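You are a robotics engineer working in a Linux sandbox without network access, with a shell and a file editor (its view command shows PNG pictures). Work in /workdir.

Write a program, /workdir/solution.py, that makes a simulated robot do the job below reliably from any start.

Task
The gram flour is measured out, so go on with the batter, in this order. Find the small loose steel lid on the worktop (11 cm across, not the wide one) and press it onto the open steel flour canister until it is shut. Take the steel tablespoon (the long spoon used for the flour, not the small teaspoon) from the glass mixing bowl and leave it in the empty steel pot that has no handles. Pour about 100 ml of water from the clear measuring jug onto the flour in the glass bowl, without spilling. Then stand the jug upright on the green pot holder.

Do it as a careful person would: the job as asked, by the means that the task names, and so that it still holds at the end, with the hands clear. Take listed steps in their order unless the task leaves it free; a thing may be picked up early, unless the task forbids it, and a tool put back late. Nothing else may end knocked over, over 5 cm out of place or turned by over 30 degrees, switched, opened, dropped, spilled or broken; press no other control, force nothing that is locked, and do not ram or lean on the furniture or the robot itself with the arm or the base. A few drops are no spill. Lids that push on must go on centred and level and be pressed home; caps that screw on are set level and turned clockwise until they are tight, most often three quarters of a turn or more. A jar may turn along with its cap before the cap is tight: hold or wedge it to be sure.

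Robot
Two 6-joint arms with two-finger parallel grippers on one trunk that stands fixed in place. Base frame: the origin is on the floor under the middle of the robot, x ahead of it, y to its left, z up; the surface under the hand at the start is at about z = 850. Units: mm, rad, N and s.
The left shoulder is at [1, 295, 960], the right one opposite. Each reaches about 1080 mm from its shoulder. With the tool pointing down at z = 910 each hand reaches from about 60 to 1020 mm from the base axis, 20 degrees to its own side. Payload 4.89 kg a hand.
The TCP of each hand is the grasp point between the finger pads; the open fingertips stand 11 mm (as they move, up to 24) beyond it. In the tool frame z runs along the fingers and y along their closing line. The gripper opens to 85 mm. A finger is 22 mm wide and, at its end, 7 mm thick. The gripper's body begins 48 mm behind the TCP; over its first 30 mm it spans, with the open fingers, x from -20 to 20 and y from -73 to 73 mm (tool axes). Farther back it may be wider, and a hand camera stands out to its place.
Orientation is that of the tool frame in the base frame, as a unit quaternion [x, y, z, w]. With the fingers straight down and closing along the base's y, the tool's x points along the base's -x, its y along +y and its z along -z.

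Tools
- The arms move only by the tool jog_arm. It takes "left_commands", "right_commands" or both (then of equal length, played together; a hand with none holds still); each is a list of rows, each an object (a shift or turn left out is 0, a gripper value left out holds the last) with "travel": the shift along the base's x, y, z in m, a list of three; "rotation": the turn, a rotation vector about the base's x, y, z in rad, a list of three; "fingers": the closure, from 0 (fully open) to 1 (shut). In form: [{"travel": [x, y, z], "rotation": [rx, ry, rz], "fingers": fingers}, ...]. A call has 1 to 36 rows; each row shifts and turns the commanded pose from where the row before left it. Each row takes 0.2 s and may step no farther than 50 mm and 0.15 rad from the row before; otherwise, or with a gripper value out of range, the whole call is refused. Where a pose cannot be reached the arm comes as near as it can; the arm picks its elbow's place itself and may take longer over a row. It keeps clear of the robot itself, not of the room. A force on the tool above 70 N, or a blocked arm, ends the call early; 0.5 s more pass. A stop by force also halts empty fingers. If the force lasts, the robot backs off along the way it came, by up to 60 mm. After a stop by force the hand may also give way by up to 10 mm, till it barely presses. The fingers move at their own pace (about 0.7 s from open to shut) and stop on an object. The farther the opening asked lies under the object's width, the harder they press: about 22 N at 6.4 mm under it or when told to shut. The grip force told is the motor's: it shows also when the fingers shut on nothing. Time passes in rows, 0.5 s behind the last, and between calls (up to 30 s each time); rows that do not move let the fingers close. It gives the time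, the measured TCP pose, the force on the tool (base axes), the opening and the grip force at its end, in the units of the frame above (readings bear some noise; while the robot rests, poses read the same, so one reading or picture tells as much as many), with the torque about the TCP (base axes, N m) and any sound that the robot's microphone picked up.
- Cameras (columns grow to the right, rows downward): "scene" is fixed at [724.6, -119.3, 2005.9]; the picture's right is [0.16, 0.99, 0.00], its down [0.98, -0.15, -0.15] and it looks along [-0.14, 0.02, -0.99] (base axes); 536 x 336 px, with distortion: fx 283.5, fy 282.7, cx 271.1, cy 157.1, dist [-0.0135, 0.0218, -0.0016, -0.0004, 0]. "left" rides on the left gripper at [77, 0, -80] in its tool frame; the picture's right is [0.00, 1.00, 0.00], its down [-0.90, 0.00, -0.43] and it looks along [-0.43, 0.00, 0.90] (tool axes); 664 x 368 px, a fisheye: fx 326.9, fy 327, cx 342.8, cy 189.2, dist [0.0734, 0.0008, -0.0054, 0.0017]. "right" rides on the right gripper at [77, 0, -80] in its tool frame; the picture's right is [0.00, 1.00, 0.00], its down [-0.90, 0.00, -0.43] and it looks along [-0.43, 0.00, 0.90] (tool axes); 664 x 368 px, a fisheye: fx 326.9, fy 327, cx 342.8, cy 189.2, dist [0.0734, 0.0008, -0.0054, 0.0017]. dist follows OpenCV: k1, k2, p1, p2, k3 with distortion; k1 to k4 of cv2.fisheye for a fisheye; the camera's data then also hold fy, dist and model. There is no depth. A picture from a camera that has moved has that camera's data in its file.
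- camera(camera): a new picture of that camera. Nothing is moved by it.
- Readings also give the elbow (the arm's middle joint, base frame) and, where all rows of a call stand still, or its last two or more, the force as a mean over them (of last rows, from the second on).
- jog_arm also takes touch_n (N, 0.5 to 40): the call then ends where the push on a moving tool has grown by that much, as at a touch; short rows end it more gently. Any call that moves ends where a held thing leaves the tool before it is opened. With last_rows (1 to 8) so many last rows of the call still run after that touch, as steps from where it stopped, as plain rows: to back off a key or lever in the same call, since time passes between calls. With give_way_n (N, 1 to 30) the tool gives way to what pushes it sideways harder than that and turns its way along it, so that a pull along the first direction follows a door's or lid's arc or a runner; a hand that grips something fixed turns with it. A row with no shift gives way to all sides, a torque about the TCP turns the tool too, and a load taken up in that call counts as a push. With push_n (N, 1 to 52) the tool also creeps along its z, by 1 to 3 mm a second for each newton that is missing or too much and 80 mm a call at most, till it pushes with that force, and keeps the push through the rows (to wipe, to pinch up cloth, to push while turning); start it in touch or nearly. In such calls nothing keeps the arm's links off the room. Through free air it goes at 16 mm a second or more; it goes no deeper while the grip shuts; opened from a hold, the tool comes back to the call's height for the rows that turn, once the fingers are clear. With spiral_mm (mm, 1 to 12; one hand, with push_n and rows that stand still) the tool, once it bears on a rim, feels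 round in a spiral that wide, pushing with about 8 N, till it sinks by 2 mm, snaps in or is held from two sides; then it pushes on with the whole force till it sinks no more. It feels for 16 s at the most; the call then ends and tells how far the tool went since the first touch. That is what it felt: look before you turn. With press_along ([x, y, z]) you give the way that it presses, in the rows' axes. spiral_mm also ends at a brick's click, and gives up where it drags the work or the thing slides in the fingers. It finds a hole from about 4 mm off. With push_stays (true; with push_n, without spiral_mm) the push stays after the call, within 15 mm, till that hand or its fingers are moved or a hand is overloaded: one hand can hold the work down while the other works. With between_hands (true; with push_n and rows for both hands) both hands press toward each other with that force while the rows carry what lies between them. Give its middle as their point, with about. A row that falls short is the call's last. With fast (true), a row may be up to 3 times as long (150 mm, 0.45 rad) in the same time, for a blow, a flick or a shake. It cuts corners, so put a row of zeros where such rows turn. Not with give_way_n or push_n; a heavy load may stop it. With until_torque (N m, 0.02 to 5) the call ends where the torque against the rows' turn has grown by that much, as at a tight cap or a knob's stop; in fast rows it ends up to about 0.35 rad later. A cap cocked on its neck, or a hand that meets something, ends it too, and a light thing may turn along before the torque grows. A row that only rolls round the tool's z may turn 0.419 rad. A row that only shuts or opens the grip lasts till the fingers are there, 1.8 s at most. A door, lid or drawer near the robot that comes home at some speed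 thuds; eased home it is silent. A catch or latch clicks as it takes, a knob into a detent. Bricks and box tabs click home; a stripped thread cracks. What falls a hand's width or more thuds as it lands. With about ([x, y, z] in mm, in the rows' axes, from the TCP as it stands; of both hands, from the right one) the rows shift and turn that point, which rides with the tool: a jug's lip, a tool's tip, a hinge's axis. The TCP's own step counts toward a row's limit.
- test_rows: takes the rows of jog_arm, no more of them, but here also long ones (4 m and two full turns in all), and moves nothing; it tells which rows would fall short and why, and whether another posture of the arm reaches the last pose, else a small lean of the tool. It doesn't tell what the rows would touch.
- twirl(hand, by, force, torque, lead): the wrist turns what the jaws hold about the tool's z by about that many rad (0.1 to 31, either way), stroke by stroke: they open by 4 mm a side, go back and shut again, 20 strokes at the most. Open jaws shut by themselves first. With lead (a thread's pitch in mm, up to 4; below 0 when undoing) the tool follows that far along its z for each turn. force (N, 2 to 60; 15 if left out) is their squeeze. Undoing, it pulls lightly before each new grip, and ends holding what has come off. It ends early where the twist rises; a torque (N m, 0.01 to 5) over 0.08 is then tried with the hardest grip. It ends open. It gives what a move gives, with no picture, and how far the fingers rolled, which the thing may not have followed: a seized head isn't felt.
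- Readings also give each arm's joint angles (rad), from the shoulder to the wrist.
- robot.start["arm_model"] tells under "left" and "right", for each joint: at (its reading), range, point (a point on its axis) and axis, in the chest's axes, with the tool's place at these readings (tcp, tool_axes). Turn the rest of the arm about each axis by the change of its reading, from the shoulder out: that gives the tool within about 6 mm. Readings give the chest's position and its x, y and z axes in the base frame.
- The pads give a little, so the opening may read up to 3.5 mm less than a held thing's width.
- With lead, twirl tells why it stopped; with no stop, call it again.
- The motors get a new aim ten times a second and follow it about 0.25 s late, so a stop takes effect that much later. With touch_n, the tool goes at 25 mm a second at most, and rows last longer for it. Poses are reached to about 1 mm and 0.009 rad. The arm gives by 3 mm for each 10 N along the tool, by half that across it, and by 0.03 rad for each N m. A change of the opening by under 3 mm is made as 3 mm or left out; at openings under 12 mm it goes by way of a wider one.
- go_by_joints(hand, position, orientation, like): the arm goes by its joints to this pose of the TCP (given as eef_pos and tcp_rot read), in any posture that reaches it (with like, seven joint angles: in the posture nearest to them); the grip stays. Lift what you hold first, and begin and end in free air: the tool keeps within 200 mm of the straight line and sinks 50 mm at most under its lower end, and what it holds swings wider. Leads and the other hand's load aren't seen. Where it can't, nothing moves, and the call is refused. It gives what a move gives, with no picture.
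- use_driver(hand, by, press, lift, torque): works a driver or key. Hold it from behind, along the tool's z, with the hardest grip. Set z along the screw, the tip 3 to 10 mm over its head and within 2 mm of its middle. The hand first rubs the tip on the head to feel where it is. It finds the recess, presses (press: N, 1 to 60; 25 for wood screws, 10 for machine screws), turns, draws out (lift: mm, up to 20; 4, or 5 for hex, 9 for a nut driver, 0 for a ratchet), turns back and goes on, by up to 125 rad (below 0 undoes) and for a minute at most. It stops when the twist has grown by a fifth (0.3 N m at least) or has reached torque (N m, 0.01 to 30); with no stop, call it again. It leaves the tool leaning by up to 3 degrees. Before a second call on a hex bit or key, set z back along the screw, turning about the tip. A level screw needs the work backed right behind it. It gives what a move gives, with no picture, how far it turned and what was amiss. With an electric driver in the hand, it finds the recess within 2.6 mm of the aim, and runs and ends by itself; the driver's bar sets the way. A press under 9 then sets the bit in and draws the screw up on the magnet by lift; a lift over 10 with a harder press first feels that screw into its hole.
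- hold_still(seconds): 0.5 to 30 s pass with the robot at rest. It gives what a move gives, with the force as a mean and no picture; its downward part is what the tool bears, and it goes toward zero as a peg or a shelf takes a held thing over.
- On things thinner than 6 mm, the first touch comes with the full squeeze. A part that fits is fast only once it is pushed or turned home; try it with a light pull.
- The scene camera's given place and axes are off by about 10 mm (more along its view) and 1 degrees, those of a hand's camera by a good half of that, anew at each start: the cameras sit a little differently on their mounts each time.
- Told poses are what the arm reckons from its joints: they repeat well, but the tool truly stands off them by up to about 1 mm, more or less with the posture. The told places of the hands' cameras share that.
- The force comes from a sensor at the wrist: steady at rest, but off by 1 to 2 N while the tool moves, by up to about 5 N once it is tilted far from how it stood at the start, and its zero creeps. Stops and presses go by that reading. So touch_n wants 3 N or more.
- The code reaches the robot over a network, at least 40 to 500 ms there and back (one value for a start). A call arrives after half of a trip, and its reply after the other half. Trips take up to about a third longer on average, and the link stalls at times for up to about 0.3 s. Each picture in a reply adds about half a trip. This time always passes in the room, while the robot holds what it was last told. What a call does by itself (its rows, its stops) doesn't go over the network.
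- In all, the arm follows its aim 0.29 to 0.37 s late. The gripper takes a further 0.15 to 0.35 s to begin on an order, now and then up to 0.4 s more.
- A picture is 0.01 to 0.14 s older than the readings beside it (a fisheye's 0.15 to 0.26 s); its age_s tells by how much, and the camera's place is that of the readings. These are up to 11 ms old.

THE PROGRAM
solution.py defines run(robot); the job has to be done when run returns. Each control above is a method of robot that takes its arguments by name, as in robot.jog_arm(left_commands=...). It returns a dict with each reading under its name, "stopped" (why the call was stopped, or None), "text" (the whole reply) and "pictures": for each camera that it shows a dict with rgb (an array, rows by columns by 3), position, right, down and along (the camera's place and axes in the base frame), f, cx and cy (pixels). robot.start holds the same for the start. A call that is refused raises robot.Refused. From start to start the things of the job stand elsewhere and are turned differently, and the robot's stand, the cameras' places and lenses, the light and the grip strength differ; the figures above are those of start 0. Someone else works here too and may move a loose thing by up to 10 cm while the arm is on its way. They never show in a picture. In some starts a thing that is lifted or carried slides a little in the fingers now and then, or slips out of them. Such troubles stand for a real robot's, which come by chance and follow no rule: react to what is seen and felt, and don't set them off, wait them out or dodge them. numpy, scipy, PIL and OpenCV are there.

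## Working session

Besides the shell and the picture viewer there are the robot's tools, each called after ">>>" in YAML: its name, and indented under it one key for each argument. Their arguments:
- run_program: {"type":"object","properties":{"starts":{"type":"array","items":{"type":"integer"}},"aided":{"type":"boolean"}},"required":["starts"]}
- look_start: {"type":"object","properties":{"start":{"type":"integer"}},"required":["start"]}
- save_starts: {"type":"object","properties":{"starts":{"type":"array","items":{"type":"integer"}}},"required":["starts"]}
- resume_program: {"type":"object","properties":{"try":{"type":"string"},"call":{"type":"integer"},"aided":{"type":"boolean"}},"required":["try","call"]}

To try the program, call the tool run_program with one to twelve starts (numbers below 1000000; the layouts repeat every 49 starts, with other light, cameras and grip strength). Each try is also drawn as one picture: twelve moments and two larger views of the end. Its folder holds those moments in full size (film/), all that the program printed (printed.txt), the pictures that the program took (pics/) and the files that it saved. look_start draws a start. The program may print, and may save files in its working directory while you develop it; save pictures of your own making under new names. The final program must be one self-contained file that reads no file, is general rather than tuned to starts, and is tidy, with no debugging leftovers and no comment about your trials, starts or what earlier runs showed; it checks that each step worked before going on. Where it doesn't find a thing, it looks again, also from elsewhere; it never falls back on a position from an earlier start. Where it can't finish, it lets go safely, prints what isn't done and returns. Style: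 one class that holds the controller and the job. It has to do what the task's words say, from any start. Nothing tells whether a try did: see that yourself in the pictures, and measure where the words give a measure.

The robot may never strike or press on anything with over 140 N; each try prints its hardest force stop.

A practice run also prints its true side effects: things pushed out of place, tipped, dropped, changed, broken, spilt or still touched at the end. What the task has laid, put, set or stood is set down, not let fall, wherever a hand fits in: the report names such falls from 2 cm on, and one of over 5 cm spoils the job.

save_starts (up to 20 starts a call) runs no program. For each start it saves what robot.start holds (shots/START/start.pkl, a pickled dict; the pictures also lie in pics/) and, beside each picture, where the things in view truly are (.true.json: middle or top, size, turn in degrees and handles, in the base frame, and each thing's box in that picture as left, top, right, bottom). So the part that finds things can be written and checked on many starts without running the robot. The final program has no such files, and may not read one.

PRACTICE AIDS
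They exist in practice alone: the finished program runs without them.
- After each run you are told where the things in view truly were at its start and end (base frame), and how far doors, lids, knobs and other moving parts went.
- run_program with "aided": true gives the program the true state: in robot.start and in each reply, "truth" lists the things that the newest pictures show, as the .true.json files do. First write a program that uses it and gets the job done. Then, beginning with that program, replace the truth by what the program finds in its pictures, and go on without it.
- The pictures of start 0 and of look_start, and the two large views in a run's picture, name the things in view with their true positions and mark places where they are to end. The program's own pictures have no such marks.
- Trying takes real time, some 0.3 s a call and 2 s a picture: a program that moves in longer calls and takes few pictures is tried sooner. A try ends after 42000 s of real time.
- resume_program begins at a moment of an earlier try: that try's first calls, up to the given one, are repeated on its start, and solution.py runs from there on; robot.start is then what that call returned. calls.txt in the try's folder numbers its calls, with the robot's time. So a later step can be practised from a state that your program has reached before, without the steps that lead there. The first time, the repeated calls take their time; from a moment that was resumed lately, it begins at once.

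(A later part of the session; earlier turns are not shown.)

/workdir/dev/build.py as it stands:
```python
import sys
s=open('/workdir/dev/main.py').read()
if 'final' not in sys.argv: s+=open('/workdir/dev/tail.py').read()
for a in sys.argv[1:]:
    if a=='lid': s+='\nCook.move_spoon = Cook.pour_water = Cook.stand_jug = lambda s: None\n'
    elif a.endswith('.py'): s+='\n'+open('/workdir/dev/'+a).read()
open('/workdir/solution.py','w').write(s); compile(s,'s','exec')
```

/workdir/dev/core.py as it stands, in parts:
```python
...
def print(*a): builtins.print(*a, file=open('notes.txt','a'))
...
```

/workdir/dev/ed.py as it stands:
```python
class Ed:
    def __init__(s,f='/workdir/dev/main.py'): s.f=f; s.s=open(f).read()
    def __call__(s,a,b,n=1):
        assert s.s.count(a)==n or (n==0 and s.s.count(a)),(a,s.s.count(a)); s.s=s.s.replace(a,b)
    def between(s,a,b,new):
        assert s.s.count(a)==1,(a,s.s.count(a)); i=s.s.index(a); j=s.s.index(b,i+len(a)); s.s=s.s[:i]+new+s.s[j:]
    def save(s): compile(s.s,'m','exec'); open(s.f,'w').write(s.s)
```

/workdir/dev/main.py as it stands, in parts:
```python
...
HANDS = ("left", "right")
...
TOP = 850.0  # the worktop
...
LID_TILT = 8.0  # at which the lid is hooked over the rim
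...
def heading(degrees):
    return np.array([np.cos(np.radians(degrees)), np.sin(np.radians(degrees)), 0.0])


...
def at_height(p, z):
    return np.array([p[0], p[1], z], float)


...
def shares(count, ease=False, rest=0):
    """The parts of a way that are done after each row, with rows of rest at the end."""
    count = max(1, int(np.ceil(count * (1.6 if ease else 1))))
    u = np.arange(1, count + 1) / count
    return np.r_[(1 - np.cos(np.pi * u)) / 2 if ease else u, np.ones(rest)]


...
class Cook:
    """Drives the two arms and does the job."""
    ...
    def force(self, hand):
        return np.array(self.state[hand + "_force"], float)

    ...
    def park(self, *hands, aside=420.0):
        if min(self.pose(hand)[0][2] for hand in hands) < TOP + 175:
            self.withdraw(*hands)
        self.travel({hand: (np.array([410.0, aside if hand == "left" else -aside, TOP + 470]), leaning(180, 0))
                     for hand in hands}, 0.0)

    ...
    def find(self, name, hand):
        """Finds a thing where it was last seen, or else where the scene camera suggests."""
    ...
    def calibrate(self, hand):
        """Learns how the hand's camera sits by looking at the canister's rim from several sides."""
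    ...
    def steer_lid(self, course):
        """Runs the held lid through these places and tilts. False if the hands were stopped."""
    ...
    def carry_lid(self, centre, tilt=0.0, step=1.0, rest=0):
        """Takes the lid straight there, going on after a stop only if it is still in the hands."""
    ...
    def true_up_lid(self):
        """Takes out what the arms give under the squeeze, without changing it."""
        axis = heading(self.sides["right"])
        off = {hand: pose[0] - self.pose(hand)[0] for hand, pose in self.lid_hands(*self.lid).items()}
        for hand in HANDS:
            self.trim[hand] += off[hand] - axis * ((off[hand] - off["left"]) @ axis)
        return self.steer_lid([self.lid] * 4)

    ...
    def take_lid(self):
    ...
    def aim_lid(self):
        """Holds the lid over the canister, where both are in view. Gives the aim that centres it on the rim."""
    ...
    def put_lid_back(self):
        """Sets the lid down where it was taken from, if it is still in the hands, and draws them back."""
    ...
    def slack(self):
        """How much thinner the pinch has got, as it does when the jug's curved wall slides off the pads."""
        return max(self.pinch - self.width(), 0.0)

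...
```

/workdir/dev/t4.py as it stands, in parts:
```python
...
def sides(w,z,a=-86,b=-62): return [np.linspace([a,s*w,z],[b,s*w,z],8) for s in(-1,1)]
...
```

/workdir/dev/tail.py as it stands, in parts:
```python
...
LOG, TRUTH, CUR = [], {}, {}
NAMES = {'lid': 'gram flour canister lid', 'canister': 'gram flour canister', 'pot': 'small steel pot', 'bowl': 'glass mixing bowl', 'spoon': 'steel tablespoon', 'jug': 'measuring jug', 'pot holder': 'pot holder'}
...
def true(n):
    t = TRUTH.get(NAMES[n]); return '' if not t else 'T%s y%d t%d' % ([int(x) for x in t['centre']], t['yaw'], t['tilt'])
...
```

View /workdir/viz/a.png

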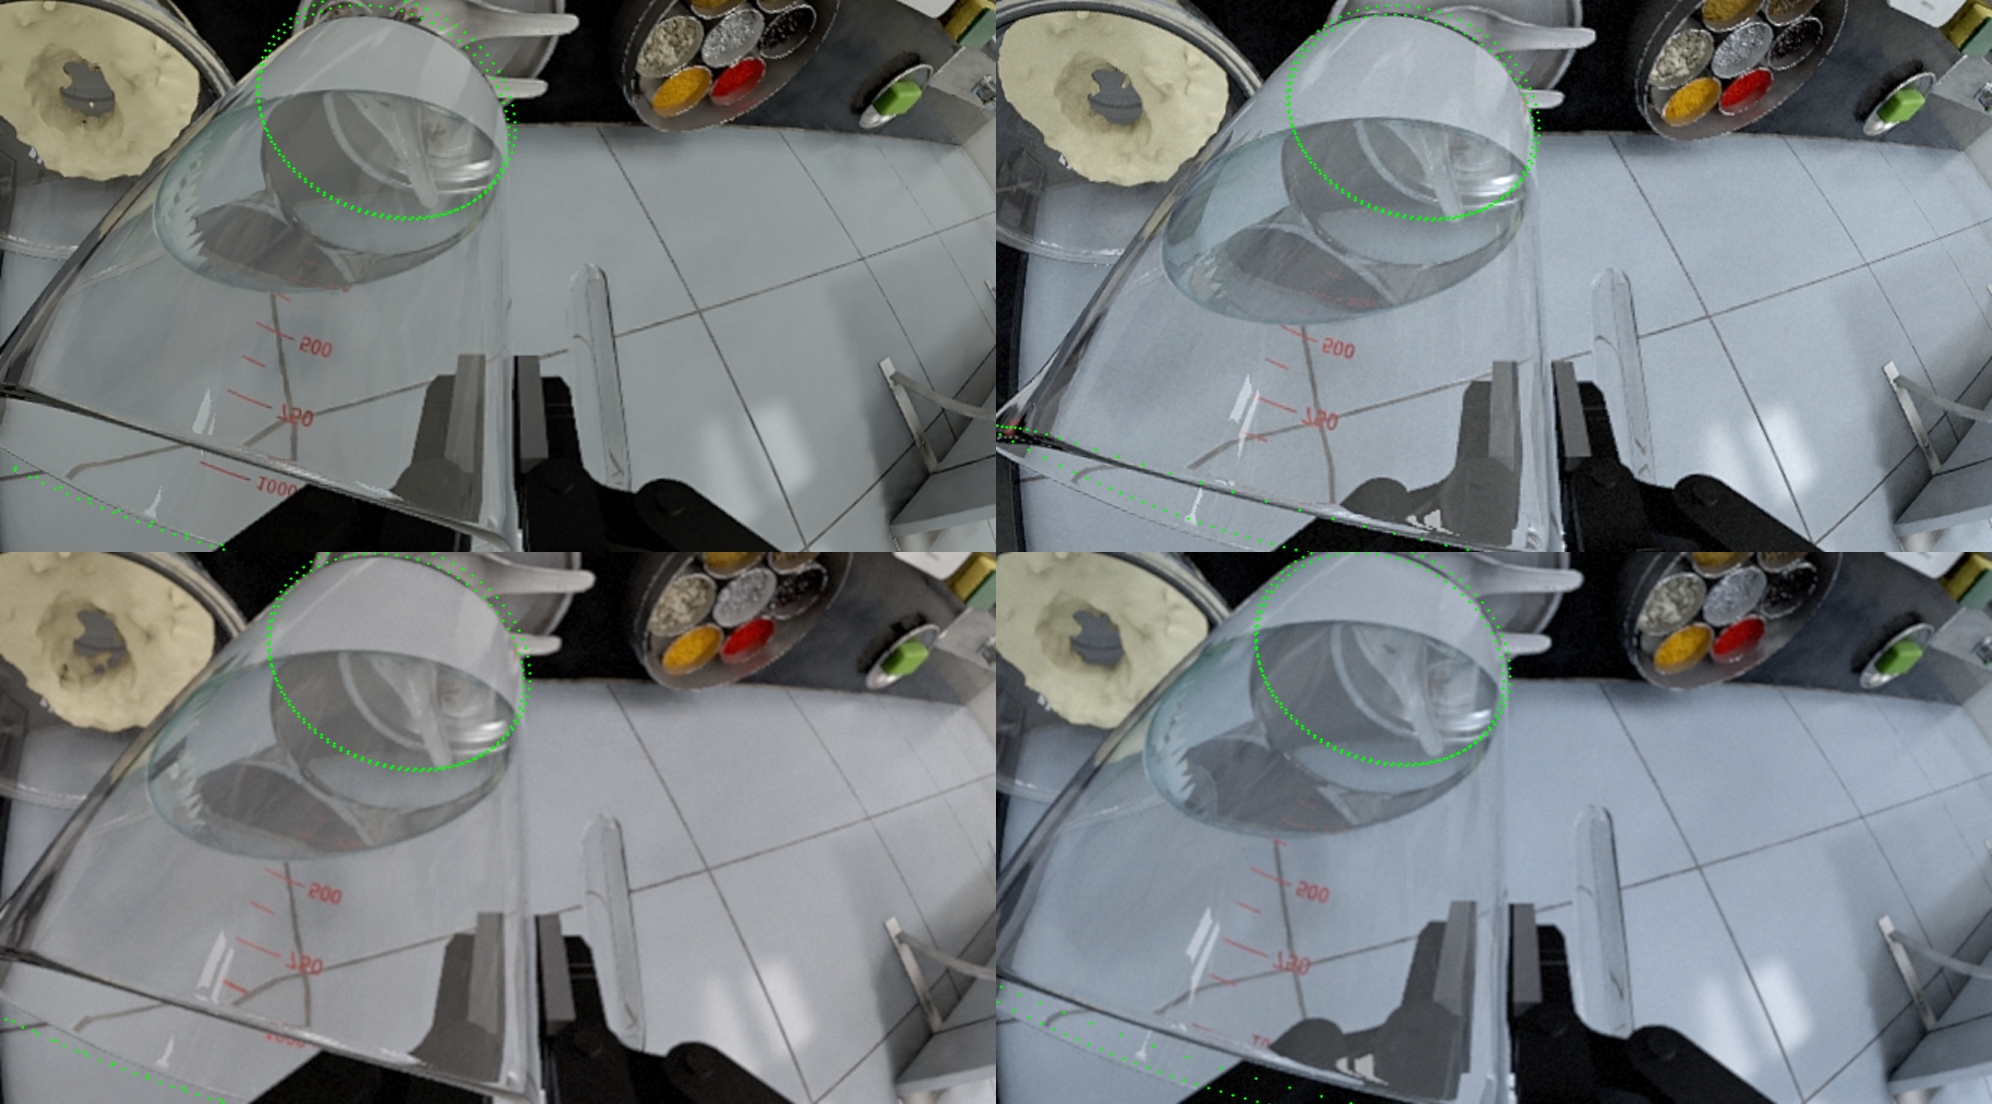

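```bash
cd /workdir; grep -vE "spot #|test" runs/030_start48/notes.txt | sed -n 1,32p | cut -c1-170; sed -n 10,60p runs/030_start48/lid.txt | cut -c1-150
```

```text
    5 > survey #0 (230) = None   
   24   fit_mount #6  = [-7.9  2.7  4.4 -0.6 -0.2  0.1]   
   49   fit_mount #12  = [ 1.7 -4.3  2.7 -0.4  0.2 -0.1]   
   78   fit_lid #20  = ([441.7 258.8 852. ] [ 0.2 -1.6  0. ]) T[440, 260, 859] y-90 t0  
   96   fit_lid #22  = ([443.  258.6 858.3] [-0.2  0.2  0. ]) T[443, 259, 866] y-90 t0  
   96 > take_lid #22  = True T[443, 259, 866] y-90 t0  
   96 side -12
  103   fit_lid #24  = ([ 435.9  102.5 1075.8] [0.3 1.7 0. ]) T[436, 104, 1084] y-90 t2  
  112 MOVED gram flour canister [436.0, 104.0, 912.0] [433.0, 105.0, 913.0]
  123 > hook_lid #24  = False T[435, 104, 982] y-90 t4  
  129   fit_lid #26  = ([ 434.9  102.5 1075.7] [1.  0.5 0. ]) T[435, 103, 1084] y-90 t1  
  147 MOVED gram flour canister [431.0, 105.0, 913.0] [434.0, 104.0, 913.0]
  150 > hook_lid #26  = False T[435, 104, 981] y-90 t4  
  150 MOVED gram flour canister [434.0, 104.0, 913.0] [438.0, 103.0, 929.0]
  153 MOVED gram flour canister [438.0, 103.0, 929.0] [437.0, 103.0, 1015.0]
  156   fit_lid #28  = ([ 436.9  101.9 1076. ] [ 1.6 -0.7  0. ]) T[435, 104, 1084] y-90 t2  
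  156 > seat_lid #28  = False T[435, 104, 1084] y-90 t2  
  156   fit_lid #30  = ([ 436.9  101.9 1076. ] [ 1.8 -0.7  0. ]) T[435, 104, 1084] y-90 t2  
  156 MOVED gram flour canister [437.0, 103.0, 1015.0] [443.0, 103.0, 912.0]
  156 TEXT put_lid_back/carry_lid ['heard: thud']
  208   fit_lid #38  = ([441.2 257.1 851.6] [-0.7 -0.4  0. ]) T[440, 259, 859] y-90 t0  
  227   fit_lid #40  = ([443.1 255.8 859.4] [-0.3 -0.   0. ]) T[443, 257, 867] y-90 t0  
  227 > take_lid #40  = True T[443, 257, 867] y-90 t0  
  227 side -9
  234   fit_lid #42  = ([ 445.9  100.7 1077.3] [0.5 0.3 0. ]) T[445, 103, 1085] y-90 t2  
  243 MOVED gram flour canister [443.0, 103.0, 912.0] [438.0, 104.0, 913.0]
  252 MOVED gram flour canister [436.0, 104.0, 913.0] [440.0, 104.0, 912.0]
  258 > hook_lid #42  = True T[440, 104, 971] y-90 t0  
  258   fit_lid #44  = ([439.8 102.7 962.7] [ 0.6 -0.5  0. ]) T[440, 104, 971] y-90 t0  
  262 > seat_lid #44  = True T[440, 104, 971] y-90 t0  
  273 touch press_lid  z 1004.4 1319.9 w85.3
  275 TEXT press_lid ['heard: snap']
  103 carry_lid z995 t0.0 L [ -22.7 -154.1   96.3] R [  72.6 -154.1   94.4] F [-17.4   0.7   1.1] [17.5  0.4 -0.6] w 86.0 86.0 g 0.4 0.2 
  106 carry_lid z1075 t0.0 L [-41.7   1.4 -63.9] R [ 53.3   1.3 -64.9] F [-15.4   0.9   0.9] [17.6  0.4  0.1] w 86.0 86.0 g 0.2 0.2 
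  108 carry_lid z994 t0.0 L [-46.    0.4  16.9] R [47.9  0.5  1.3] F [-14.8   1.    2.3] [15.9  0.7 -1.9] w 86.0 86.0 g 0.4 0.7 
  110 true_up_l z987 t8.0 L [-45.4   0.1  22.2] R [48.7 -0.1  8.6] F [-17.1  -0.4   2.8] [18.1  2.  -2.9] w 86.4 86.0 g 0.1 0.5 
  112 carry_lid z987 t8.0 L [-45.8  -0.4  12.2] R [48.6 -0.1 -1.3] F [-15.9   0.1   3. ] [16.6  1.2 -2.4] w 86.4 86.4 g 0.1 0.7 
  115 carry_lid z978 t8.0 L [-55.7  -0.4  22.1] R [38.7  0.1  8.7] F [-15.1  -0.5   2.5] [17.3  1.2 -2.2] w 86.4 86.4 g 0.6 0.3 
  121 hook_lid  z978 t8.0 L [-50.   -0.1  11.3] R [45.1 -0.4  8.4] F [-17.8   0.8  12.4] [21.3  1.7  1.7] w 86.4 86.4 g 0.6 0.4 
  123 carry_lid z969 t0.0 L [-44.5  -0.8  20.5] R [50.5 -0.3 16.2] F [-22.    0.1  13.5] [16.2 -0.2  0.6] w 86.4 86.4 g 0.5 0.8 
  127 carry_lid z969 t0.0 L [-48.2  -0.9  34.5] R [46.5 -0.9 35.5] F [-18.5   0.8   0.3] [18.8  0.1 -1.2] w 86.4 86.4 g 0.6 0.0 
  129 carry_lid z989 t0.0 L [-48.4  -0.9 100.5] R [ 46.6  -1.  100.9] F [-18.5   1.   -0.8] [18.9  0.3  0.4] w 86.4 86.4 g 0.1 0.5 
  132 carry_lid z1075 t0.0 L [-41.4  -0.3 -65.3] R [ 53.6  -0.1 -64.7] F [-17.    0.9   1. ] [18.   0.3 -0.1] w 86.4 86.4 g 0.3 0.8 
  135 carry_lid z994 t0.0 L [-45.9  -0.7  15.1] R [48.2 -0.5  1.1] F [-18.8   0.6   2.7] [19.   0.9 -2.4] w 86.4 86.4 g 0.1 0.4 
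  136 true_up_l z988 t8.0 L [-44.9  -0.5  22.3] R [48.9 -0.2  7.9] F [-17.9   0.5   2.5] [18.2  0.7 -2.6] w 86.4 86.4 g 0.2 0.8 
  138 carry_lid z988 t8.0 L [-44.9  -0.6  12.7] R [49.  -0.2 -1.4] F [-17.9   0.3   3.5] [19.   0.7 -3. ] w 86.4 86.4 g 0.5 0.5 
  142 carry_lid z978 t8.0 L [-54.9  -0.2  22.6] R [39.1 -0.1  8.6] F [-17.5  -1.    2.1] [19.4  1.5 -2.1] w 86.4 86.4 g 0.9 0.8 
  147 hook_lid  z978 t8.0 L [-49.7  -1.1  11. ] R [45.5 -0.9  7.8] F [-16.8   0.5   9. ] [20.8  1.7  2. ] w 86.4 86.4 g 0.0 0.9 
  150 carry_lid z969 t0.0 L [-43.6  -0.7  19.2] R [51.3 -0.7 15.8] F [-22.4   0.5   8.9] [19.1  2.2 -1.2] w 86.4 86.4 g 0.7 0.4 
  153 carry_lid z969 t0.0 L [-47.9  -0.9  34.6] R [47.1 -1.2 34.4] F [-18.2  -0.3  -0.2] [19.   1.4 -3.1] w 86.4 86.4 g 0.6 0.4 
  156 carry_lid z989 t0.0 L [-47.6  -1.1 100.7] R [47.3 -1.  99.9] F [-18.7  -1.   -1.4] [19.8  1.1 -1.6] w 86.4 86.4 g 0.2 0.5 
  159 carry_lid z1075 t0.0 L [-47.6  -1.   15.5] R [47.3 -1.  14.7] F [-18.6  -0.8  -0.2] [19.6  1.  -0.5] w 86.4 86.4 g 0.1 0.5 
  162 carry_lid z1075 t0.0 L [-74.  150.7 -59.7] R [ 21.1 150.9 -59.6] F [-17.8  -0.2   0.5] [18.5  0.6  0.2] w 86.4 86.4 g 0.4 1.2 
  167 carry_lid z1000 t0.0 L [ -47.9   -1.2 -133.8] R [  46.9   -1.2 -132.7] F [-16.8   0.    0.3] [17.1  1.5  0.4] w 86.4 86.4 g 0.3 0.3 
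  215 take_lid  z850 t0.0 L [-48.1  -0.   15.1] R [49.4  0.8 14.9] F [-1.   0.6  0.9] [1.3 0.  0. ] w 85.3 85.3 g 0.0 0.1 
  216 squeeze_l z850 t0.0 L [-47.6  -0.   15. ] R [49.1  0.6 15. ] F [-4.  -0.3  1.1] [ 4.2  0.9 -0.3] w 85.7 85.7 g 0.1 0.2 
  218 squeeze_l z850 t0.0 L [-47.6  -0.   15. ] R [49.   0.7 15.2] F [-5.6  0.3  2.1] [ 6.6  0.7 -0.4] w 85.7 85.7 g 0.0 0.4 
  220 carry_lid z850 t0.0 L [-47.2  -0.4  22.4] R [48.9  0.5 23.3] F [-4.7 -0.  -0.6] [ 5.2  0.5 -0.6] w 85.7 85.7 g 0.3 0.0 
  221 squeeze_l z858 t0.0 L [-47.2  -0.3  14.6] R [48.6  0.4 15.5] F [-8.1 -0.5 -0.7] [ 9.   1.3 -0.6] w 86.0 85.7 g 0.2 0.2 
  222 squeeze_l z858 t0.0 L [-46.8  -0.5  13.4] R [48.7 -0.2 16.4] F [-12.4  -0.5  -0.4] [12.8  1.6  0.4] w 86.0 86.0 g 0.4 0.5 
  224 squeeze_l z858 t0.0 L [-46.7  -0.7  13.5] R [48.9 -0.5 16.5] F [-13.9  -0.3  -0.5] [14.9  1.3  0.1] w 86.0 86.0 g 0.4 0.4 
  225 squeeze_l z858 t0.0 L [-46.9  -0.6  13.4] R [48.5 -0.3 16.5] F [-15.1  -0.1  -0.5] [16.   1.2  0.1] w 86.0 86.0 g 0.3 0.2 
  227 true_up_l z858 t0.0 L [-47.8  -0.2  15.3] R [47.5  0.1 15.5] F [-15.6  -0.   -0.4] [16.7  0.8 -0.1] w 86.0 86.0 g 0.5 1.0 
  230 carry_lid z858 t0.0 L [-46.8  -0.4 152.5] R [ 48.3  -0.1 151.5] F [-17.8  -0.5   0. ] [17.8  1.6 -0.6] w 86.0 86.0 g 0.1 0.2 
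  234 carry_lid z995 t0.0 L [ -22.  -152.3   97.2] R [  73.2 -152.4   95. ] F [-18.8  -1.    1.8] [19.5  1.8 -1.1] w 86.4 86.4 g 0.0 0.7 
  237 carry_lid z1075 t0.0 L [-43.5   1.2 -65.8] R [ 51.6   1.4 -67.2] F [-17.8  -1.5   2.2] [19.2  2.3 -0.7] w 86.4 86.4 g 0.2 0.5 
  239 carry_lid z993 t0.0 L [-44.8  -0.4  16.8] R [49.   0.   0.1] F [-17.4  -1.1   2.1] [17.8  2.  -2.8] w 86.4 86.4 g 0.4 0.1 
  241 true_up_l z986 t8.0 L [-45.5  -0.3  22.8] R [48.7 -0.1  8.4] F [-17.3  -1.1   3. ] [18.2  2.6 -3.3] w 86.4 86.4 g 0.1 0.8 
  243 carry_lid z986 t8.0 L [-45.5  -0.7  13. ] R [48.8 -0.3 -0.6] F [-17.3  -1.6   3.3] [18.7  2.3 -2.4] w 86.4 86.4 g 0.4 0.3 
  246 carry_lid z976 t8.0 L [-55.3  -0.8  21.3] R [38.9 -0.6  9.3] F [-16.4  -2.2   2.3] [19.5  3.4 -2.6] w 86.4 86.4 g 0.7 0.6 
  252 hook_lid  z976 t8.0 L [-50.7  -1.5   5.7] R [44.7 -1.3  8. ] F [-17.6  -2.    0.7] [19.4  3.1 -0.2] w 86.4 86.4 g 0.4 0.7 
  254 carry_lid z968 t0.0 L [-43.8  -1.4  15. ] R [51.4 -1.2 17.1] F [-18.8  -2.2   0.7] [18.7  2.6  0.3] w 86.4 86.4 g 0.4 1.1 
  258 carry_lid z968 t0.0 L [-48.3  -0.8   8.9] R [46.8 -1.1  9.5] F [-20.1  -1.6   7.3] [20.4  3.1  4.5] w 86.4 86.4 g 0.7 0.6 
```

```bash
cd /workdir; cat dev/x2.py; for r in 029_start32 029_start36; do echo == $r; grep -E "MOVED gram|hook_lid|^.* side" runs/$r/notes.txt | cut -c1-120;  grep -A1 hook_lid runs/$r/lid.txt | cut -c1-120; done; for r in runs/029* runs/030*; do echo "${r##*/} $(grep -h 'side' $r/notes.txt | tail -1 | awk '{print $3}') $(grep hook_lid $r/lid.txt | tail -1 | cut -c26-110) $(grep 'MOVED gram' $r/notes.txt | head -2 | cut -c33- | tr '\n' ' ' | sed 's/\.0//g')"; done
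```

```text
def close_canister(self):
    rng = np.random.default_rng(int(self.state['right_eef_pos'][0] * 10))
    self.calibrate("right"); self.park("right"); self.calibrate("left")
    k = 0
    for j in range(3):
        if k >= 6: break
        assert self.take_lid()
        axis = heading(self.sides["right"]); across = np.cross(Z, axis)
        self.carry_lid(at_height(self.lid[0], TOP + 145), step=15)
        while k < 6:
            rim = self.aim_lid()
            if rim is None: note('AIM NONE'); break
            k += 1
            err = rng.normal(size=3) * [0.9, 0.9, 0.5]
            r = self.hook_lid(rim + err[0] * axis + err[1] * across + err[2] * Z)
            seen = fit_lid([self.view(hand) for hand in HANDS], self.lid[0])
            note('TRIAL', r, 'err', err, 'load %.1f' % self.info, short(seen), true('lid'), true('canister'))
            self.at["canister"] = at_height(self.lid[0], TOP)
            self.carry_lid(self.lid[0] + 20 * Z, self.lid[1], step=1.5)
        self.put_lid_back(); self.park('right')
Cook.close_canister = close_canister
== 029_start32
   93 side -48
  109 MOVED gram flour canister [423.0, 98.0, 912.0] [420.0, 101.0, 913.0]
  120 > hook_lid #24  = False T[421, 100, 982] y-90 t5  
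  135 MOVED gram flour canister [421.0, 99.0, 912.0] [418.0, 103.0, 913.0]
  149 > hook_lid #26  = True T[419, 101, 973] y-90 t1  
  117 hook_lid  z977 t8.0 L [-49.2  -0.4  11.8] R [45.1 -0.5  7.7] F [-12.2  -5.3  13.1] [16.3  4.2  1. ] w 86.4 86.4 g 
  120 carry_lid z969 t0.0 L [-43.7  -0.3  20.2] R [50.6 -0.6 15.9] F [-15.6  -4.2  10.2] [12.2  6.2 -0.6] w 86.4 86.4 g 
--
  143 hook_lid  z978 t8.0 L [-49.3   0.3   9.2] R [44.9 -0.   8.9] F [-11.9  -4.7   6.6] [14.5  4.4  5.2] w 86.4 86.4 g 
  146 carry_lid z969 t0.0 L [-43.6   0.1  15. ] R [50.9  0.  15.2] F [-12.7  -4.3  -0.6] [12.5  4.9  0.3] w 86.4 86.4 g 
== 029_start36
   91 side -69
  107 MOVED gram flour canister [435.0, 208.0, 912.0] [433.0, 213.0, 912.0]
  117 > hook_lid #24  = False T[431, 212, 984] y-91 t1  
  134 MOVED gram flour canister [433.0, 213.0, 912.0] [431.0, 218.0, 913.0]
  145 > hook_lid #28  = False T[430, 218, 983] y-91 t1  
  161 MOVED gram flour canister [430.0, 217.0, 912.0] [430.0, 220.0, 913.0]
  170 MOVED gram flour canister [429.0, 222.0, 912.0] [429.0, 219.0, 913.0]
  177 > hook_lid #32  = True T[430, 219, 971] y-91 t1  
  115 hook_lid  z980 t8.0 L [-50.2  -1.    9.9] R [43.6 -1.4  9.3] F [-12.5   1.    5.7] [16.5 -2.2  4.3] w 86.5 86.5 g 
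  117 carry_lid z971 t0.0 L [-44.9  -0.9  18.4] R [48.5 -1.2 17.7] F [-18.   -0.2   5.9] [10.9  0.2  3. ] w 86.5 86.5 g 
--
  142 hook_lid  z980 t8.0 L [-50.8  -0.6   9.4] R [42.8 -1.2  9.6] F [-15.4   2.8   6.2] [17.5 -2.7  2.3] w 86.5 86.5 g 
  145 carry_lid z971 t0.0 L [-45.1  -1.3  18. ] R [48.4 -1.1 17. ] F [-17.4   0.5   6.3] [13.4 -1.8  0.3] w 86.5 86.5 g 
--
  170 hook_lid  z980 t8.0 L [-50.2  -0.4   7.8] R [43.2 -1.   5.4] F [-18.    0.4  -0.3] [16.9 -1.4 -1.1] w 86.5 86.5 g 
  172 carry_lid z971 t0.0 L [-44.1  -1.1  16.9] R [49.5 -1.3 14.6] F [-18.3   1.1  -0.3] [15.7 -2.2 -1.6] w 86.5 86.5 g 
029_start14 -69  L [-50.8  -1.4   7. ] R [43.9 -0.8  6.5] F [-14.8  -3.3   0.9] [15.8  4.2  0.2] w 86 [455, 128, 912] [452, 132, 913] 
029_start17 -57  L [-51.7   1.    6.3] R [44.   0.1  6.6] F [-14.9   2.3   0. ] [15.4 -2.3  0.1] w 86 [440, 106, 913] [439, 109, 912] [439, 109, 912] [440, 106, 913] 
029_start2 -51  L [-50.5   0.5   7.1] R [44.3  0.1  6.7] F [-12.9  -4.2   0. ] [14.6  3.9 -0.9] w 86 
029_start32 -48  L [-49.3   0.3   9.2] R [44.9 -0.   8.9] F [-11.9  -4.7   6.6] [14.5  4.4  5.2] w 86 [423, 98, 912] [420, 101, 913] [421, 99, 912] [418, 103, 913] 
029_start34 -66  L [-49.6  -0.6   9.7] R [44.4 -0.3  7.8] F [-14.8   1.8   7.1] [15.6 -0.8  3. ] w 86 [403, 107, 913] [405, 104, 913] 
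029_start36 -69  L [-50.2  -0.4   7.8] R [43.2 -1.   5.4] F [-18.    0.4  -0.3] [16.9 -1.4 -1.1] w 86 [435, 208, 912] [433, 213, 912] [433, 213, 912] [431, 218, 913] 
029_start37 -30  L [-50.9  -0.2   6.5] R [43.4  0.4  5.9] F [-14.8  -2.9   0.1] [15.1  1.3 -1.2] w 86 [465, 151, 912] [461, 153, 913] [460, 154, 912] [463, 152, 913] 
029_start39 -102  L [-50.5  -1.2   6.8] R [44.7 -0.3  7. ] F [-14.7  -1.    0.2] [14.9  1.2 -0.7] w 86 
029_start41 -69  L [-50.3  -0.4   7.4] R [43.2 -0.7  6.7] F [-18.8   1.2   0.3] [19.9  0.3  0.4] w 86 [418, 153, 912] [416, 156, 912] [415, 158, 912] [416, 154, 913] 
029_start42 -48  L [-49.7  -0.3   6.2] R [44.5 -0.6  6.4] F [-13.5  -2.1   0. ] [13.3  1.   0.6] w 86 [465, 163, 912] [462, 165, 913] 
029_start5 -60  L [-51.1   0.6   6.6] R [44.3  0.4  6.7] F [-15.7  -0.3   0.5] [16.6 -0.5  0. ] w 85 [480, 103, 912] [479, 106, 913] [479, 106, 913] [478, 109, 913] 
029_start6 -18  L [-51.9   0.3   5.7] R [41.7  0.4  7.4] F [-16.5   2.4  -0.1] [18.3 -1.3  0. ] w 86 [422, 172, 912] [417, 172, 913] [415, 173, 913] [419, 172, 912] 
030_start11 -45  L [-50.9  -0.    6.8] R [43.2  0.2  6.8] F [-15.3  -1.8  -0.6] [14.9  2.1 -0.3] w 86 [445, 225, 912] [444, 228, 913] 
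030_start20 -24  L [-50.5   0.3   6.1] R [43.3  0.2  5.6] F [-15.8   1.1  -0.5] [16.4 -1.6 -0.6] w 86 [417, 146, 912] [414, 148, 913] 
030_start22 -69  L [-51.2  -1.1   6.8] R [42.9 -0.9  6.4] F [-14.6   1.9   0.4] [15.8 -1.7  1.2] w 86 [396, 146, 913] [395, 149, 913] 
030_start30 -48  L [-50.1  -0.5   7.6] R [44.7 -0.2  6.6] F [-16.9  -2.5   1. ] [15.9  3.5 -2.4] w 86 [419, 219, 912] [415, 221, 913] [415, 223, 912] [417, 219, 913] 
030_start32 -48  L [-50.1   0.    6.5] R [44.3  0.1  7.3] F [-14.2  -2.9  -0.2] [14.7  2.9  0.6] w 86 [423, 98, 912] [419, 101, 913] [418, 102, 912] [421, 99, 913] 
030_start36 -69  L [-50.5  -0.6   6.9] R [42.8 -0.8  6.1] F [-16.6   1.   -0.5] [16.2 -1.6 -1.2] w 86 [435, 208, 912] [433, 212, 913] [432, 214, 912] [433, 211, 913] 
030_start37 -33  L [-51.5  -0.1   5.8] R [42.6 -0.4  7.8] F [-14.5   1.7  -0.6] [16.6 -3.4 -0.2] w 86 [465, 151, 912] [462, 152, 913] [460, 154, 912] [464, 151, 913] 
030_start44 -69  L [-50.3  -1.1   7.6] R [43.6 -0.8  6.2] F [-17.2   0.9   0.3] [18.5  1.4  0.1] w 86 [351, 123, 913] [353, 120, 912] 
030_start45 -63  L [-50.9  -0.3   6.7] R [44.3  0.1  6.6] F [-14.6   4.1   0.1] [16.6 -5.2 -1.2] w 86 
030_start46 -69  L [-51.   -1.4   6.8] R [42.9 -1.   6.6] F [-14.8  -1.4  -0.8] [15.   1.   0.5] w 86 [506, 142, 912] [505, 145, 913] [504, 147, 912] [505, 143, 913] 
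030_start48 -9  L [-50.7  -1.5   5.7] R [44.7 -1.3  8. ] F [-17.6  -2.    0.7] [19.4  3.1 -0.2] w 86 [436, 104, 912] [433, 105, 913] [431, 105, 913] [434, 104, 913] 
030_start9 -165  L [-51.7  -0.7   6.3] R [43.3 -0.1  6.4] F [-16.7   0.8   0. ] [18.5 -0.1  0.5] w 86 [547, 164, 912] [543, 163, 913] 
```

```bash
cd /workdir/dev; cat > x3.py <<'E'
def close_canister(self):
    rng = np.random.default_rng(int(self.state['right_eef_pos'][0] * 10))
    self.calibrate("right"); self.park("right"); self.calibrate("left")
    k = 0
    def out(*a): builtins.print(*a, file=open('trials.txt', 'a'))
    def loads(): return np.array([self.force(h)[2] for h in HANDS])
    def can(): t = TRUTH[NAMES['canister']]; return t
    for j in range(4):
        if k >= 9: break
        if not self.take_lid(): self.put_lid_back(); self.park('right'); continue
        axis = heading(self.sides["right"]); across = np.cross(Z, axis)
        self.carry_lid(at_height(self.lid[0], TOP + 145), step=15)
        while k < 9:
            rim = self.aim_lid()
            if rim is None: out('AIM NONE', true('canister')); break
            d0, d1, g0, g1 = [(3.5, 5, 3, 5.5), (2.5, 2.5, 3, 4), (5, 5, 3, 4)][k % 3]
            k += 1
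            c0 = np.array(can()['centre']); zoff = TRUTH[NAMES['lid']]['centre'][2] - 9 - self.lid[0][2] + rim[2] - 975
            def hooked(drawn, tilt=LID_TILT, depth=d0):
                return rim + drawn * heading(self.sides["left"]) + (52 * np.sin(np.radians(tilt)) - depth) * Z, tilt
            self.carry_lid(*hooked(-7, 0, -20), step=12); self.carry_lid(*hooked(-7, depth=-6), step=2.5, rest=3); self.true_up_lid()
            free = loads()
            def st():
                t = can(); l = TRUTH[NAMES['lid']]; rel = np.array(l['centre']) - t['centre']
                return '%4.1f %4.1f c%d/%.0f l%d' % (*(loads() - free), t['tilt'], -(np.array(t['centre']) - c0) @ axis, l['tilt'])
            self.carry_lid(*hooked(-7), step=1.5); self.carry_lid(*hooked(g0), rest=2)
            s = [st()]
            for u0, u1 in ((0, .45), (.45, .7), (.7, .85), (.85, 1)):
                self.steer_lid([hooked(g0 + (g1 - g0) * u, LID_TILT * (1 - u), d0 + (d1 - d0) * u) for u in u0 + (u1 - u0) * shares(24 * (u1 - u0), rest=2)])
                s.append(st())
            if (loads() - free).sum() > 4:
                self.carry_lid(*hooked(g1, -2, 1), step=.5, rest=3); s.append('ROCK ' + st())
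            self.carry_lid(*hooked(1, 0, d1), rest=3)
            ok = (loads() - free).sum() < 4
            s.append(st())
            out('V%d' % ((k - 1) % 3), 'OK  ' if ok else 'FAIL', 'dz%4.1f' % zoff, ' | '.join(s))
            self.at["canister"] = at_height(self.lid[0], TOP)
            self.carry_lid(self.lid[0] + 20 * Z, self.lid[1], step=1.5)
            if can()['centre'][2] > 916:
                out('LIFTED', true('canister')); self.carry_lid(self.lid[0] - 18 * Z, -3, step=1.5); self.carry_lid(self.lid[0] + 25 * Z, -3, step=1.5); out('  then', true('canister'))
        self.put_lid_back(); self.park('right')
Cook.close_canister = close_canister
E
python3 - <<'E'
from ed import Ed
rep=Ed()
rep('return 58 + (412 - ml) / 21.8','return 57.7 + (412 - ml) / 21.8')
rep('tilt -= 0.5 * self.slack()','tilt -= self.slack()')
rep.save()
E
python3 build.py lid x3.py
```

```text
(no output)
```

>>> run_program:
  starts: [48,32,34,36,21,9]
  aided: true

```text
start 48: the program ran to its end; ended at 409 s after 198 calls; force stops 0; side effects: none; picture: runs/031_start48/film.png
truly, at the start (base frame, mm): gram flour canister middle [436.0, 104.0, 912.0], turned -144.0 degrees; steel tablespoon middle [868.0, -167.0, 905.0], turned -152.0 degrees; small steel pot middle [392.0, -103.0, 894.0], turned 124.0 degrees; measuring jug middle [744.0, -372.0, 922.0], turned -2.0 degrees; glass mixing bowl middle [902.0, -131.0, 890.0], turned -90.0 degrees; pot holder middle [408.0, -401.0, 856.0], turned -83.0 degrees; steel kadai pan middle [745.0, -640.0, 1036.0], turned -65.0 degrees; ladle middle [600.0, -100.0, 894.0], turned -86.0 degrees; skimmer middle [931.0, -520.0, 1237.0], turned -175.0 degrees; gram flour canister lid middle [440.0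, 260.0, 859.0], turned -90.0 degrees; big burner pan support middle [745.0, -640.0, 964.0], turned -90.0 degrees; big burner knob middle [556.0, -640.0, 906.0], turned to 0.0 degrees (shut 0.0, open 170.0); turner middle [930.0, -620.0, 1246.0], turned 180.0 degrees; chopped coriander bowl middle [705.0, -90.0, 868.0], turned -90.0 degrees; chopped onion bowl middle [700.0, 100.0, 868.0], turned -90.0 degrees
truly, at the end (base frame, mm): gram flour canister middle [420.0, 115.0, 912.0], turned -158.0 degrees; steel tablespoon middle [868.0, -167.0, 905.0], turned -152.0 degrees; small steel pot middle [392.0, -103.0, 894.0], turned 124.0 degrees; measuring jug middle [744.0, -372.0, 922.0], turned -2.0 degrees; glass mixing bowl middle [902.0, -131.0, 890.0], turned -90.0 degrees; pot holder middle [408.0, -401.0, 856.0], turned -83.0 degrees
truly, parts that move: big burner knob turns from 0 (shut) to 170 (open) degrees: 0 at the start, 0 to 0 on the way, 0 at the end; kitchen scale tare button slides from 0 (shut) to 2 (open) mm: -0 at the start, -0 to -0 on the way, -0 at the end; top brown cabinet drawer slides from 0 (shut) to 575 (open) mm: 0 at the start, 0 to 0 on the way, 0 at the end; second brown cabinet drawer slides from 0 (shut) to 575 (open) mm: 0 at the start, 0 to 0 on the way, 0 at the end

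start 32: the program ran to its end; ended at 390 s after 198 calls; force stops 0; side effects: none; picture: runs/031_start32/film.png
truly, at the start (base frame, mm): gram flour canister middle [423.0, 98.0, 912.0], turned 170.0 degrees; steel tablespoon middle [918.0, -167.0, 905.0], turned -152.0 degrees; small steel pot middle [460.0, -90.0, 894.0], turned 168.0 degrees; measuring jug middle [739.0, -347.0, 922.0], turned -178.0 degrees; glass mixing bowl middle [952.0, -131.0, 890.0], turned -90.0 degrees; pot holder middle [437.0, -365.0, 856.0], turned -128.0 degrees; gram flour canister lid middle [490.0, 260.0, 859.0], turned -90.0 degrees; ladle middle [650.0, -100.0, 894.0], turned -86.0 degrees; chopped onion bowl middle [750.0, 100.0, 868.0], turned -90.0 degrees; chopped green chilli bowl middle [745.0, 5.0, 868.0], turned -90.0 degrees
truly, at the end (base frame, mm): gram flour canister middle [402.0, 112.0, 912.0], turned 180.0 degrees; steel tablespoon middle [918.0, -167.0, 905.0], turned -152.0 degrees; small steel pot middle [460.0, -90.0, 894.0], turned 168.0 degrees; measuring jug middle [739.0, -347.0, 922.0], turned -178.0 degrees; glass mixing bowl middle [952.0, -131.0, 890.0], turned -90.0 degrees; pot holder middle [437.0, -365.0, 856.0], turned -128.0 degrees
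truly, parts that move: kitchen scale tare button slides from 0 (shut) to 2 (open) mm: -0 at the start, -0 to -0 on the way, -0 at the end; top brown cabinet drawer slides from 0 (shut) to 575 (open) mm: 0 at the start, 0 to 0 on the way, 0 at the end; second brown cabinet drawer slides from 0 (shut) to 575 (open) mm: 0 at the start, 0 to 0 on the way, 0 at the end

start 34: the program ran to its end; ended at 409 s after 204 calls; force stops 0; side effects: none; picture: runs/031_start34/film.png
truly, at the start (base frame, mm): gram flour canister middle [406.0, 104.0, 912.0], turned 77.0 degrees; steel tablespoon middle [868.0, -117.0, 905.0], turned -152.0 degrees; small steel pot middle [420.0, -113.0, 894.0], turned 30.0 degrees; measuring jug middle [715.0, -265.0, 922.0], turned -125.0 degrees; glass mixing bowl middle [902.0, -81.0, 890.0], turned -90.0 degrees; pot holder middle [414.0, -378.0, 856.0], turned 168.0 degrees; gram flour canister lid middle [440.0, 310.0, 859.0], turned -90.0 degrees; chopped onion bowl middle [700.0, 150.0, 868.0], turned -90.0 degrees; chopped green chilli bowl middle [695.0, 55.0, 868.0], turned -90.0 degrees; spice box lid middle [645.0, 360.0, 857.0], turned -90.0 degrees; chopped coriander bowl middle [705.0, -40.0, 868.0], turned -90.0 degrees; ladle middle [600.0, -50.0, 894.0], turned -86.0 degrees; coriander powder cup middle [822.0, 313.0, 868.0], turned -90.0 degrees; teaspoon middle [450.0, 500.0, 857.0], turned -90.0 degrees; cumin seed cup middle [803.0, 374.0, 868.0], turned -90.0 degrees
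truly, at the end (base frame, mm): gram flour canister middle [392.0, 112.0, 912.0], turned 84.0 degrees; steel tablespoon middle [868.0, -117.0, 905.0], turned -152.0 degrees; small steel pot middle [420.0, -113.0, 894.0], turned 30.0 degrees; measuring jug middle [715.0, -265.0, 922.0], turned -125.0 degrees; glass mixing bowl middle [902.0, -81.0, 890.0], turned -90.0 degrees; pot holder middle [414.0, -378.0, 856.0], turned 168.0 degrees
truly, parts that move: kitchen scale tare button slides from 0 (shut) to 2 (open) mm: -0 at the start, -0 to -0 on the way, -0 at the end

start 36: the program ran to its end; ended at 381 s after 201 calls; force stops 0; side effects: none; picture: runs/031_start36/film.png
truly, at the start (base frame, mm): gram flour canister middle [435.0, 208.0, 912.0], turned 36.0 degrees; steel tablespoon middle [968.0, -67.0, 905.0], turned -152.0 degrees; small steel pot middle [469.0, -33.0, 894.0], turned 103.0 degrees; measuring jug middle [834.0, -247.0, 922.0], turned -179.0 degrees; glass mixing bowl middle [1002.0, -31.0, 890.0], turned -90.0 degrees; pot holder middle [564.0, -300.0, 856.0], turned 121.0 degrees; gram flour canister lid middle [540.0, 360.0, 859.0], turned -90.0 degrees; spice box lid middle [745.0, 410.0, 857.0], turned -90.0 degrees; teaspoon middle [550.0, 550.0, 857.0], turned -90.0 degrees; chopped onion bowl middle [800.0, 200.0, 868.0], turned -90.0 degrees
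truly, at the end (base frame, mm): gram flour canister middle [424.0, 234.0, 912.0], turned 45.0 degrees; steel tablespoon middle [968.0, -67.0, 905.0], turned -152.0 degrees; small steel pot middle [469.0, -33.0, 894.0], turned 103.0 degrees; measuring jug middle [834.0, -247.0, 922.0], turned -179.0 degrees; glass mixing bowl middle [1002.0, -31.0, 890.0], turned -90.0 degrees; pot holder middle [564.0, -300.0, 856.0], turned 121.0 degrees
truly, parts that move: kitchen scale tare button slides from 0 (shut) to 2 (open) mm: -0 at the start, -0 to -0 on the way, -0 at the end; top brown cabinet drawer slides from 0 (shut) to 575 (open) mm: 0 at the start, 0 to 0 on the way, 0 at the end; second brown cabinet drawer slides from 0 (shut) to 575 (open) mm: 0 at the start, 0 to 0 on the way, 0 at the end

start 21: the program ran to its end; ended at 412 s after 197 calls; force stops 0; side effects: none; picture: runs/031_start21/film.png
truly, at the start (base frame, mm): gram flour canister middle [433.0, 92.0, 912.0], turned -149.0 degrees; steel tablespoon middle [868.0, -167.0, 905.0], turned -152.0 degrees; small steel pot middle [365.0, -103.0, 894.0], turned -123.0 degrees; measuring jug middle [690.0, -343.0, 922.0], turned -172.0 degrees; glass mixing bowl middle [902.0, -131.0, 890.0], turned -90.0 degrees; pot holder middle [368.0, -389.0, 856.0], turned -179.0 degrees; ladle middle [600.0, -100.0, 894.0], turned -86.0 degrees; chopped coriander bowl middle [705.0, -90.0, 868.0], turned -90.0 degrees; steel kadai pan middle [745.0, -640.0, 1036.0], turned -65.0 degrees; gram flour canister lid middle [440.0, 260.0, 859.0], turned -90.0 degrees; big burner knob middle [556.0, -640.0, 906.0], turned to 0.0 degrees (shut 0.0, open 170.0); skimmer middle [931.0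, -520.0, 1237.0], turned -175.0 degrees; big burner pan support middle [745.0, -640.0, 964.0], turned -90.0 degrees; pot cupboard drawer middle [570.0, -340.0, 726.0], slid to 0.0 (shut 0.0, open 575.0)
truly, at the end (base frame, mm): gram flour canister middle [414.0, 101.0, 912.0], turned -158.0 degrees; steel tablespoon middle [868.0, -167.0, 905.0], turned -152.0 degrees; small steel pot middle [365.0, -103.0, 894.0], turned -123.0 degrees; measuring jug middle [690.0, -343.0, 922.0], turned -172.0 degrees; glass mixing bowl middle [902.0, -131.0, 890.0], turned -90.0 degrees; pot holder middle [368.0, -389.0, 856.0], turned -179.0 degrees
truly, parts that move: big burner knob turns from 0 (shut) to 170 (open) degrees: 0 at the start, 0 to 0 on the way, 0 at the end; pot cupboard drawer slides from 0 (shut) to 575 (open) mm: 0 at the start, 0 to 0 on the way, 0 at the end; kitchen scale tare button slides from 0 (shut) to 2 (open) mm: -0 at the start, -0 to -0 on the way, -0 at the end; top brown cabinet drawer slides from 0 (shut) to 575 (open) mm: 0 at the start, 0 to 0 on the way, 0 at the end; second brown cabinet drawer slides from 0 (shut) to 575 (open) mm: 0 at the start, 0 to 0 on the way, 0 at the end

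start 9: the program ran to its end; ended at 539 s after 286 calls; force stops 0; side effects: none; picture: runs/031_start9/film.png
truly, at the start (base frame, mm): gram flour canister middle [543.0, 161.0, 912.0], turned 148.0 degrees; steel tablespoon middle [968.0, -117.0, 905.0], turned -152.0 degrees; small steel pot middle [498.0, -53.0, 894.0], turned -37.0 degrees; measuring jug middle [855.0, -286.0, 922.0], turned 178.0 degrees; glass mixing bowl middle [1002.0, -81.0, 890.0], turned -90.0 degrees; pot holder middle [505.0, -359.0, 856.0], turned -177.0 degrees; gram flour canister lid middle [540.0, 310.0, 859.0], turned -90.0 degrees; ladle middle [700.0, -50.0, 894.0], turned -86.0 degrees; chopped onion bowl middle [800.0, 150.0, 868.0], turned -90.0 degrees; chopped green chilli bowl middle [795.0, 55.0, 868.0], turned -90.0 degrees; spice box lid middle [745.0, 360.0, 857.0], turned -90.0 degrees; chopped coriander bowl middle [805.0, -40.0, 868.0], turned -90.0 degrees; teaspoon middle [550.0, 500.0, 857.0], turned -90.0 degrees
truly, at the end (base frame, mm): gram flour canister middle [545.0, 165.0, 913.0], turned 152.0 degrees; steel tablespoon middle [968.0, -117.0, 905.0], turned -152.0 degrees; small steel pot middle [498.0, -53.0, 894.0], turned -37.0 degrees; measuring jug middle [855.0, -286.0, 922.0], turned 178.0 degrees; glass mixing bowl middle [1002.0, -81.0, 890.0], turned -90.0 degrees; pot holder middle [505.0, -359.0, 856.0], turned -177.0 degrees
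truly, parts that move: kitchen scale tare button slides from 0 (shut) to 2 (open) mm: -0 at the start, -0 to -0 on the way, -0 at the end
```

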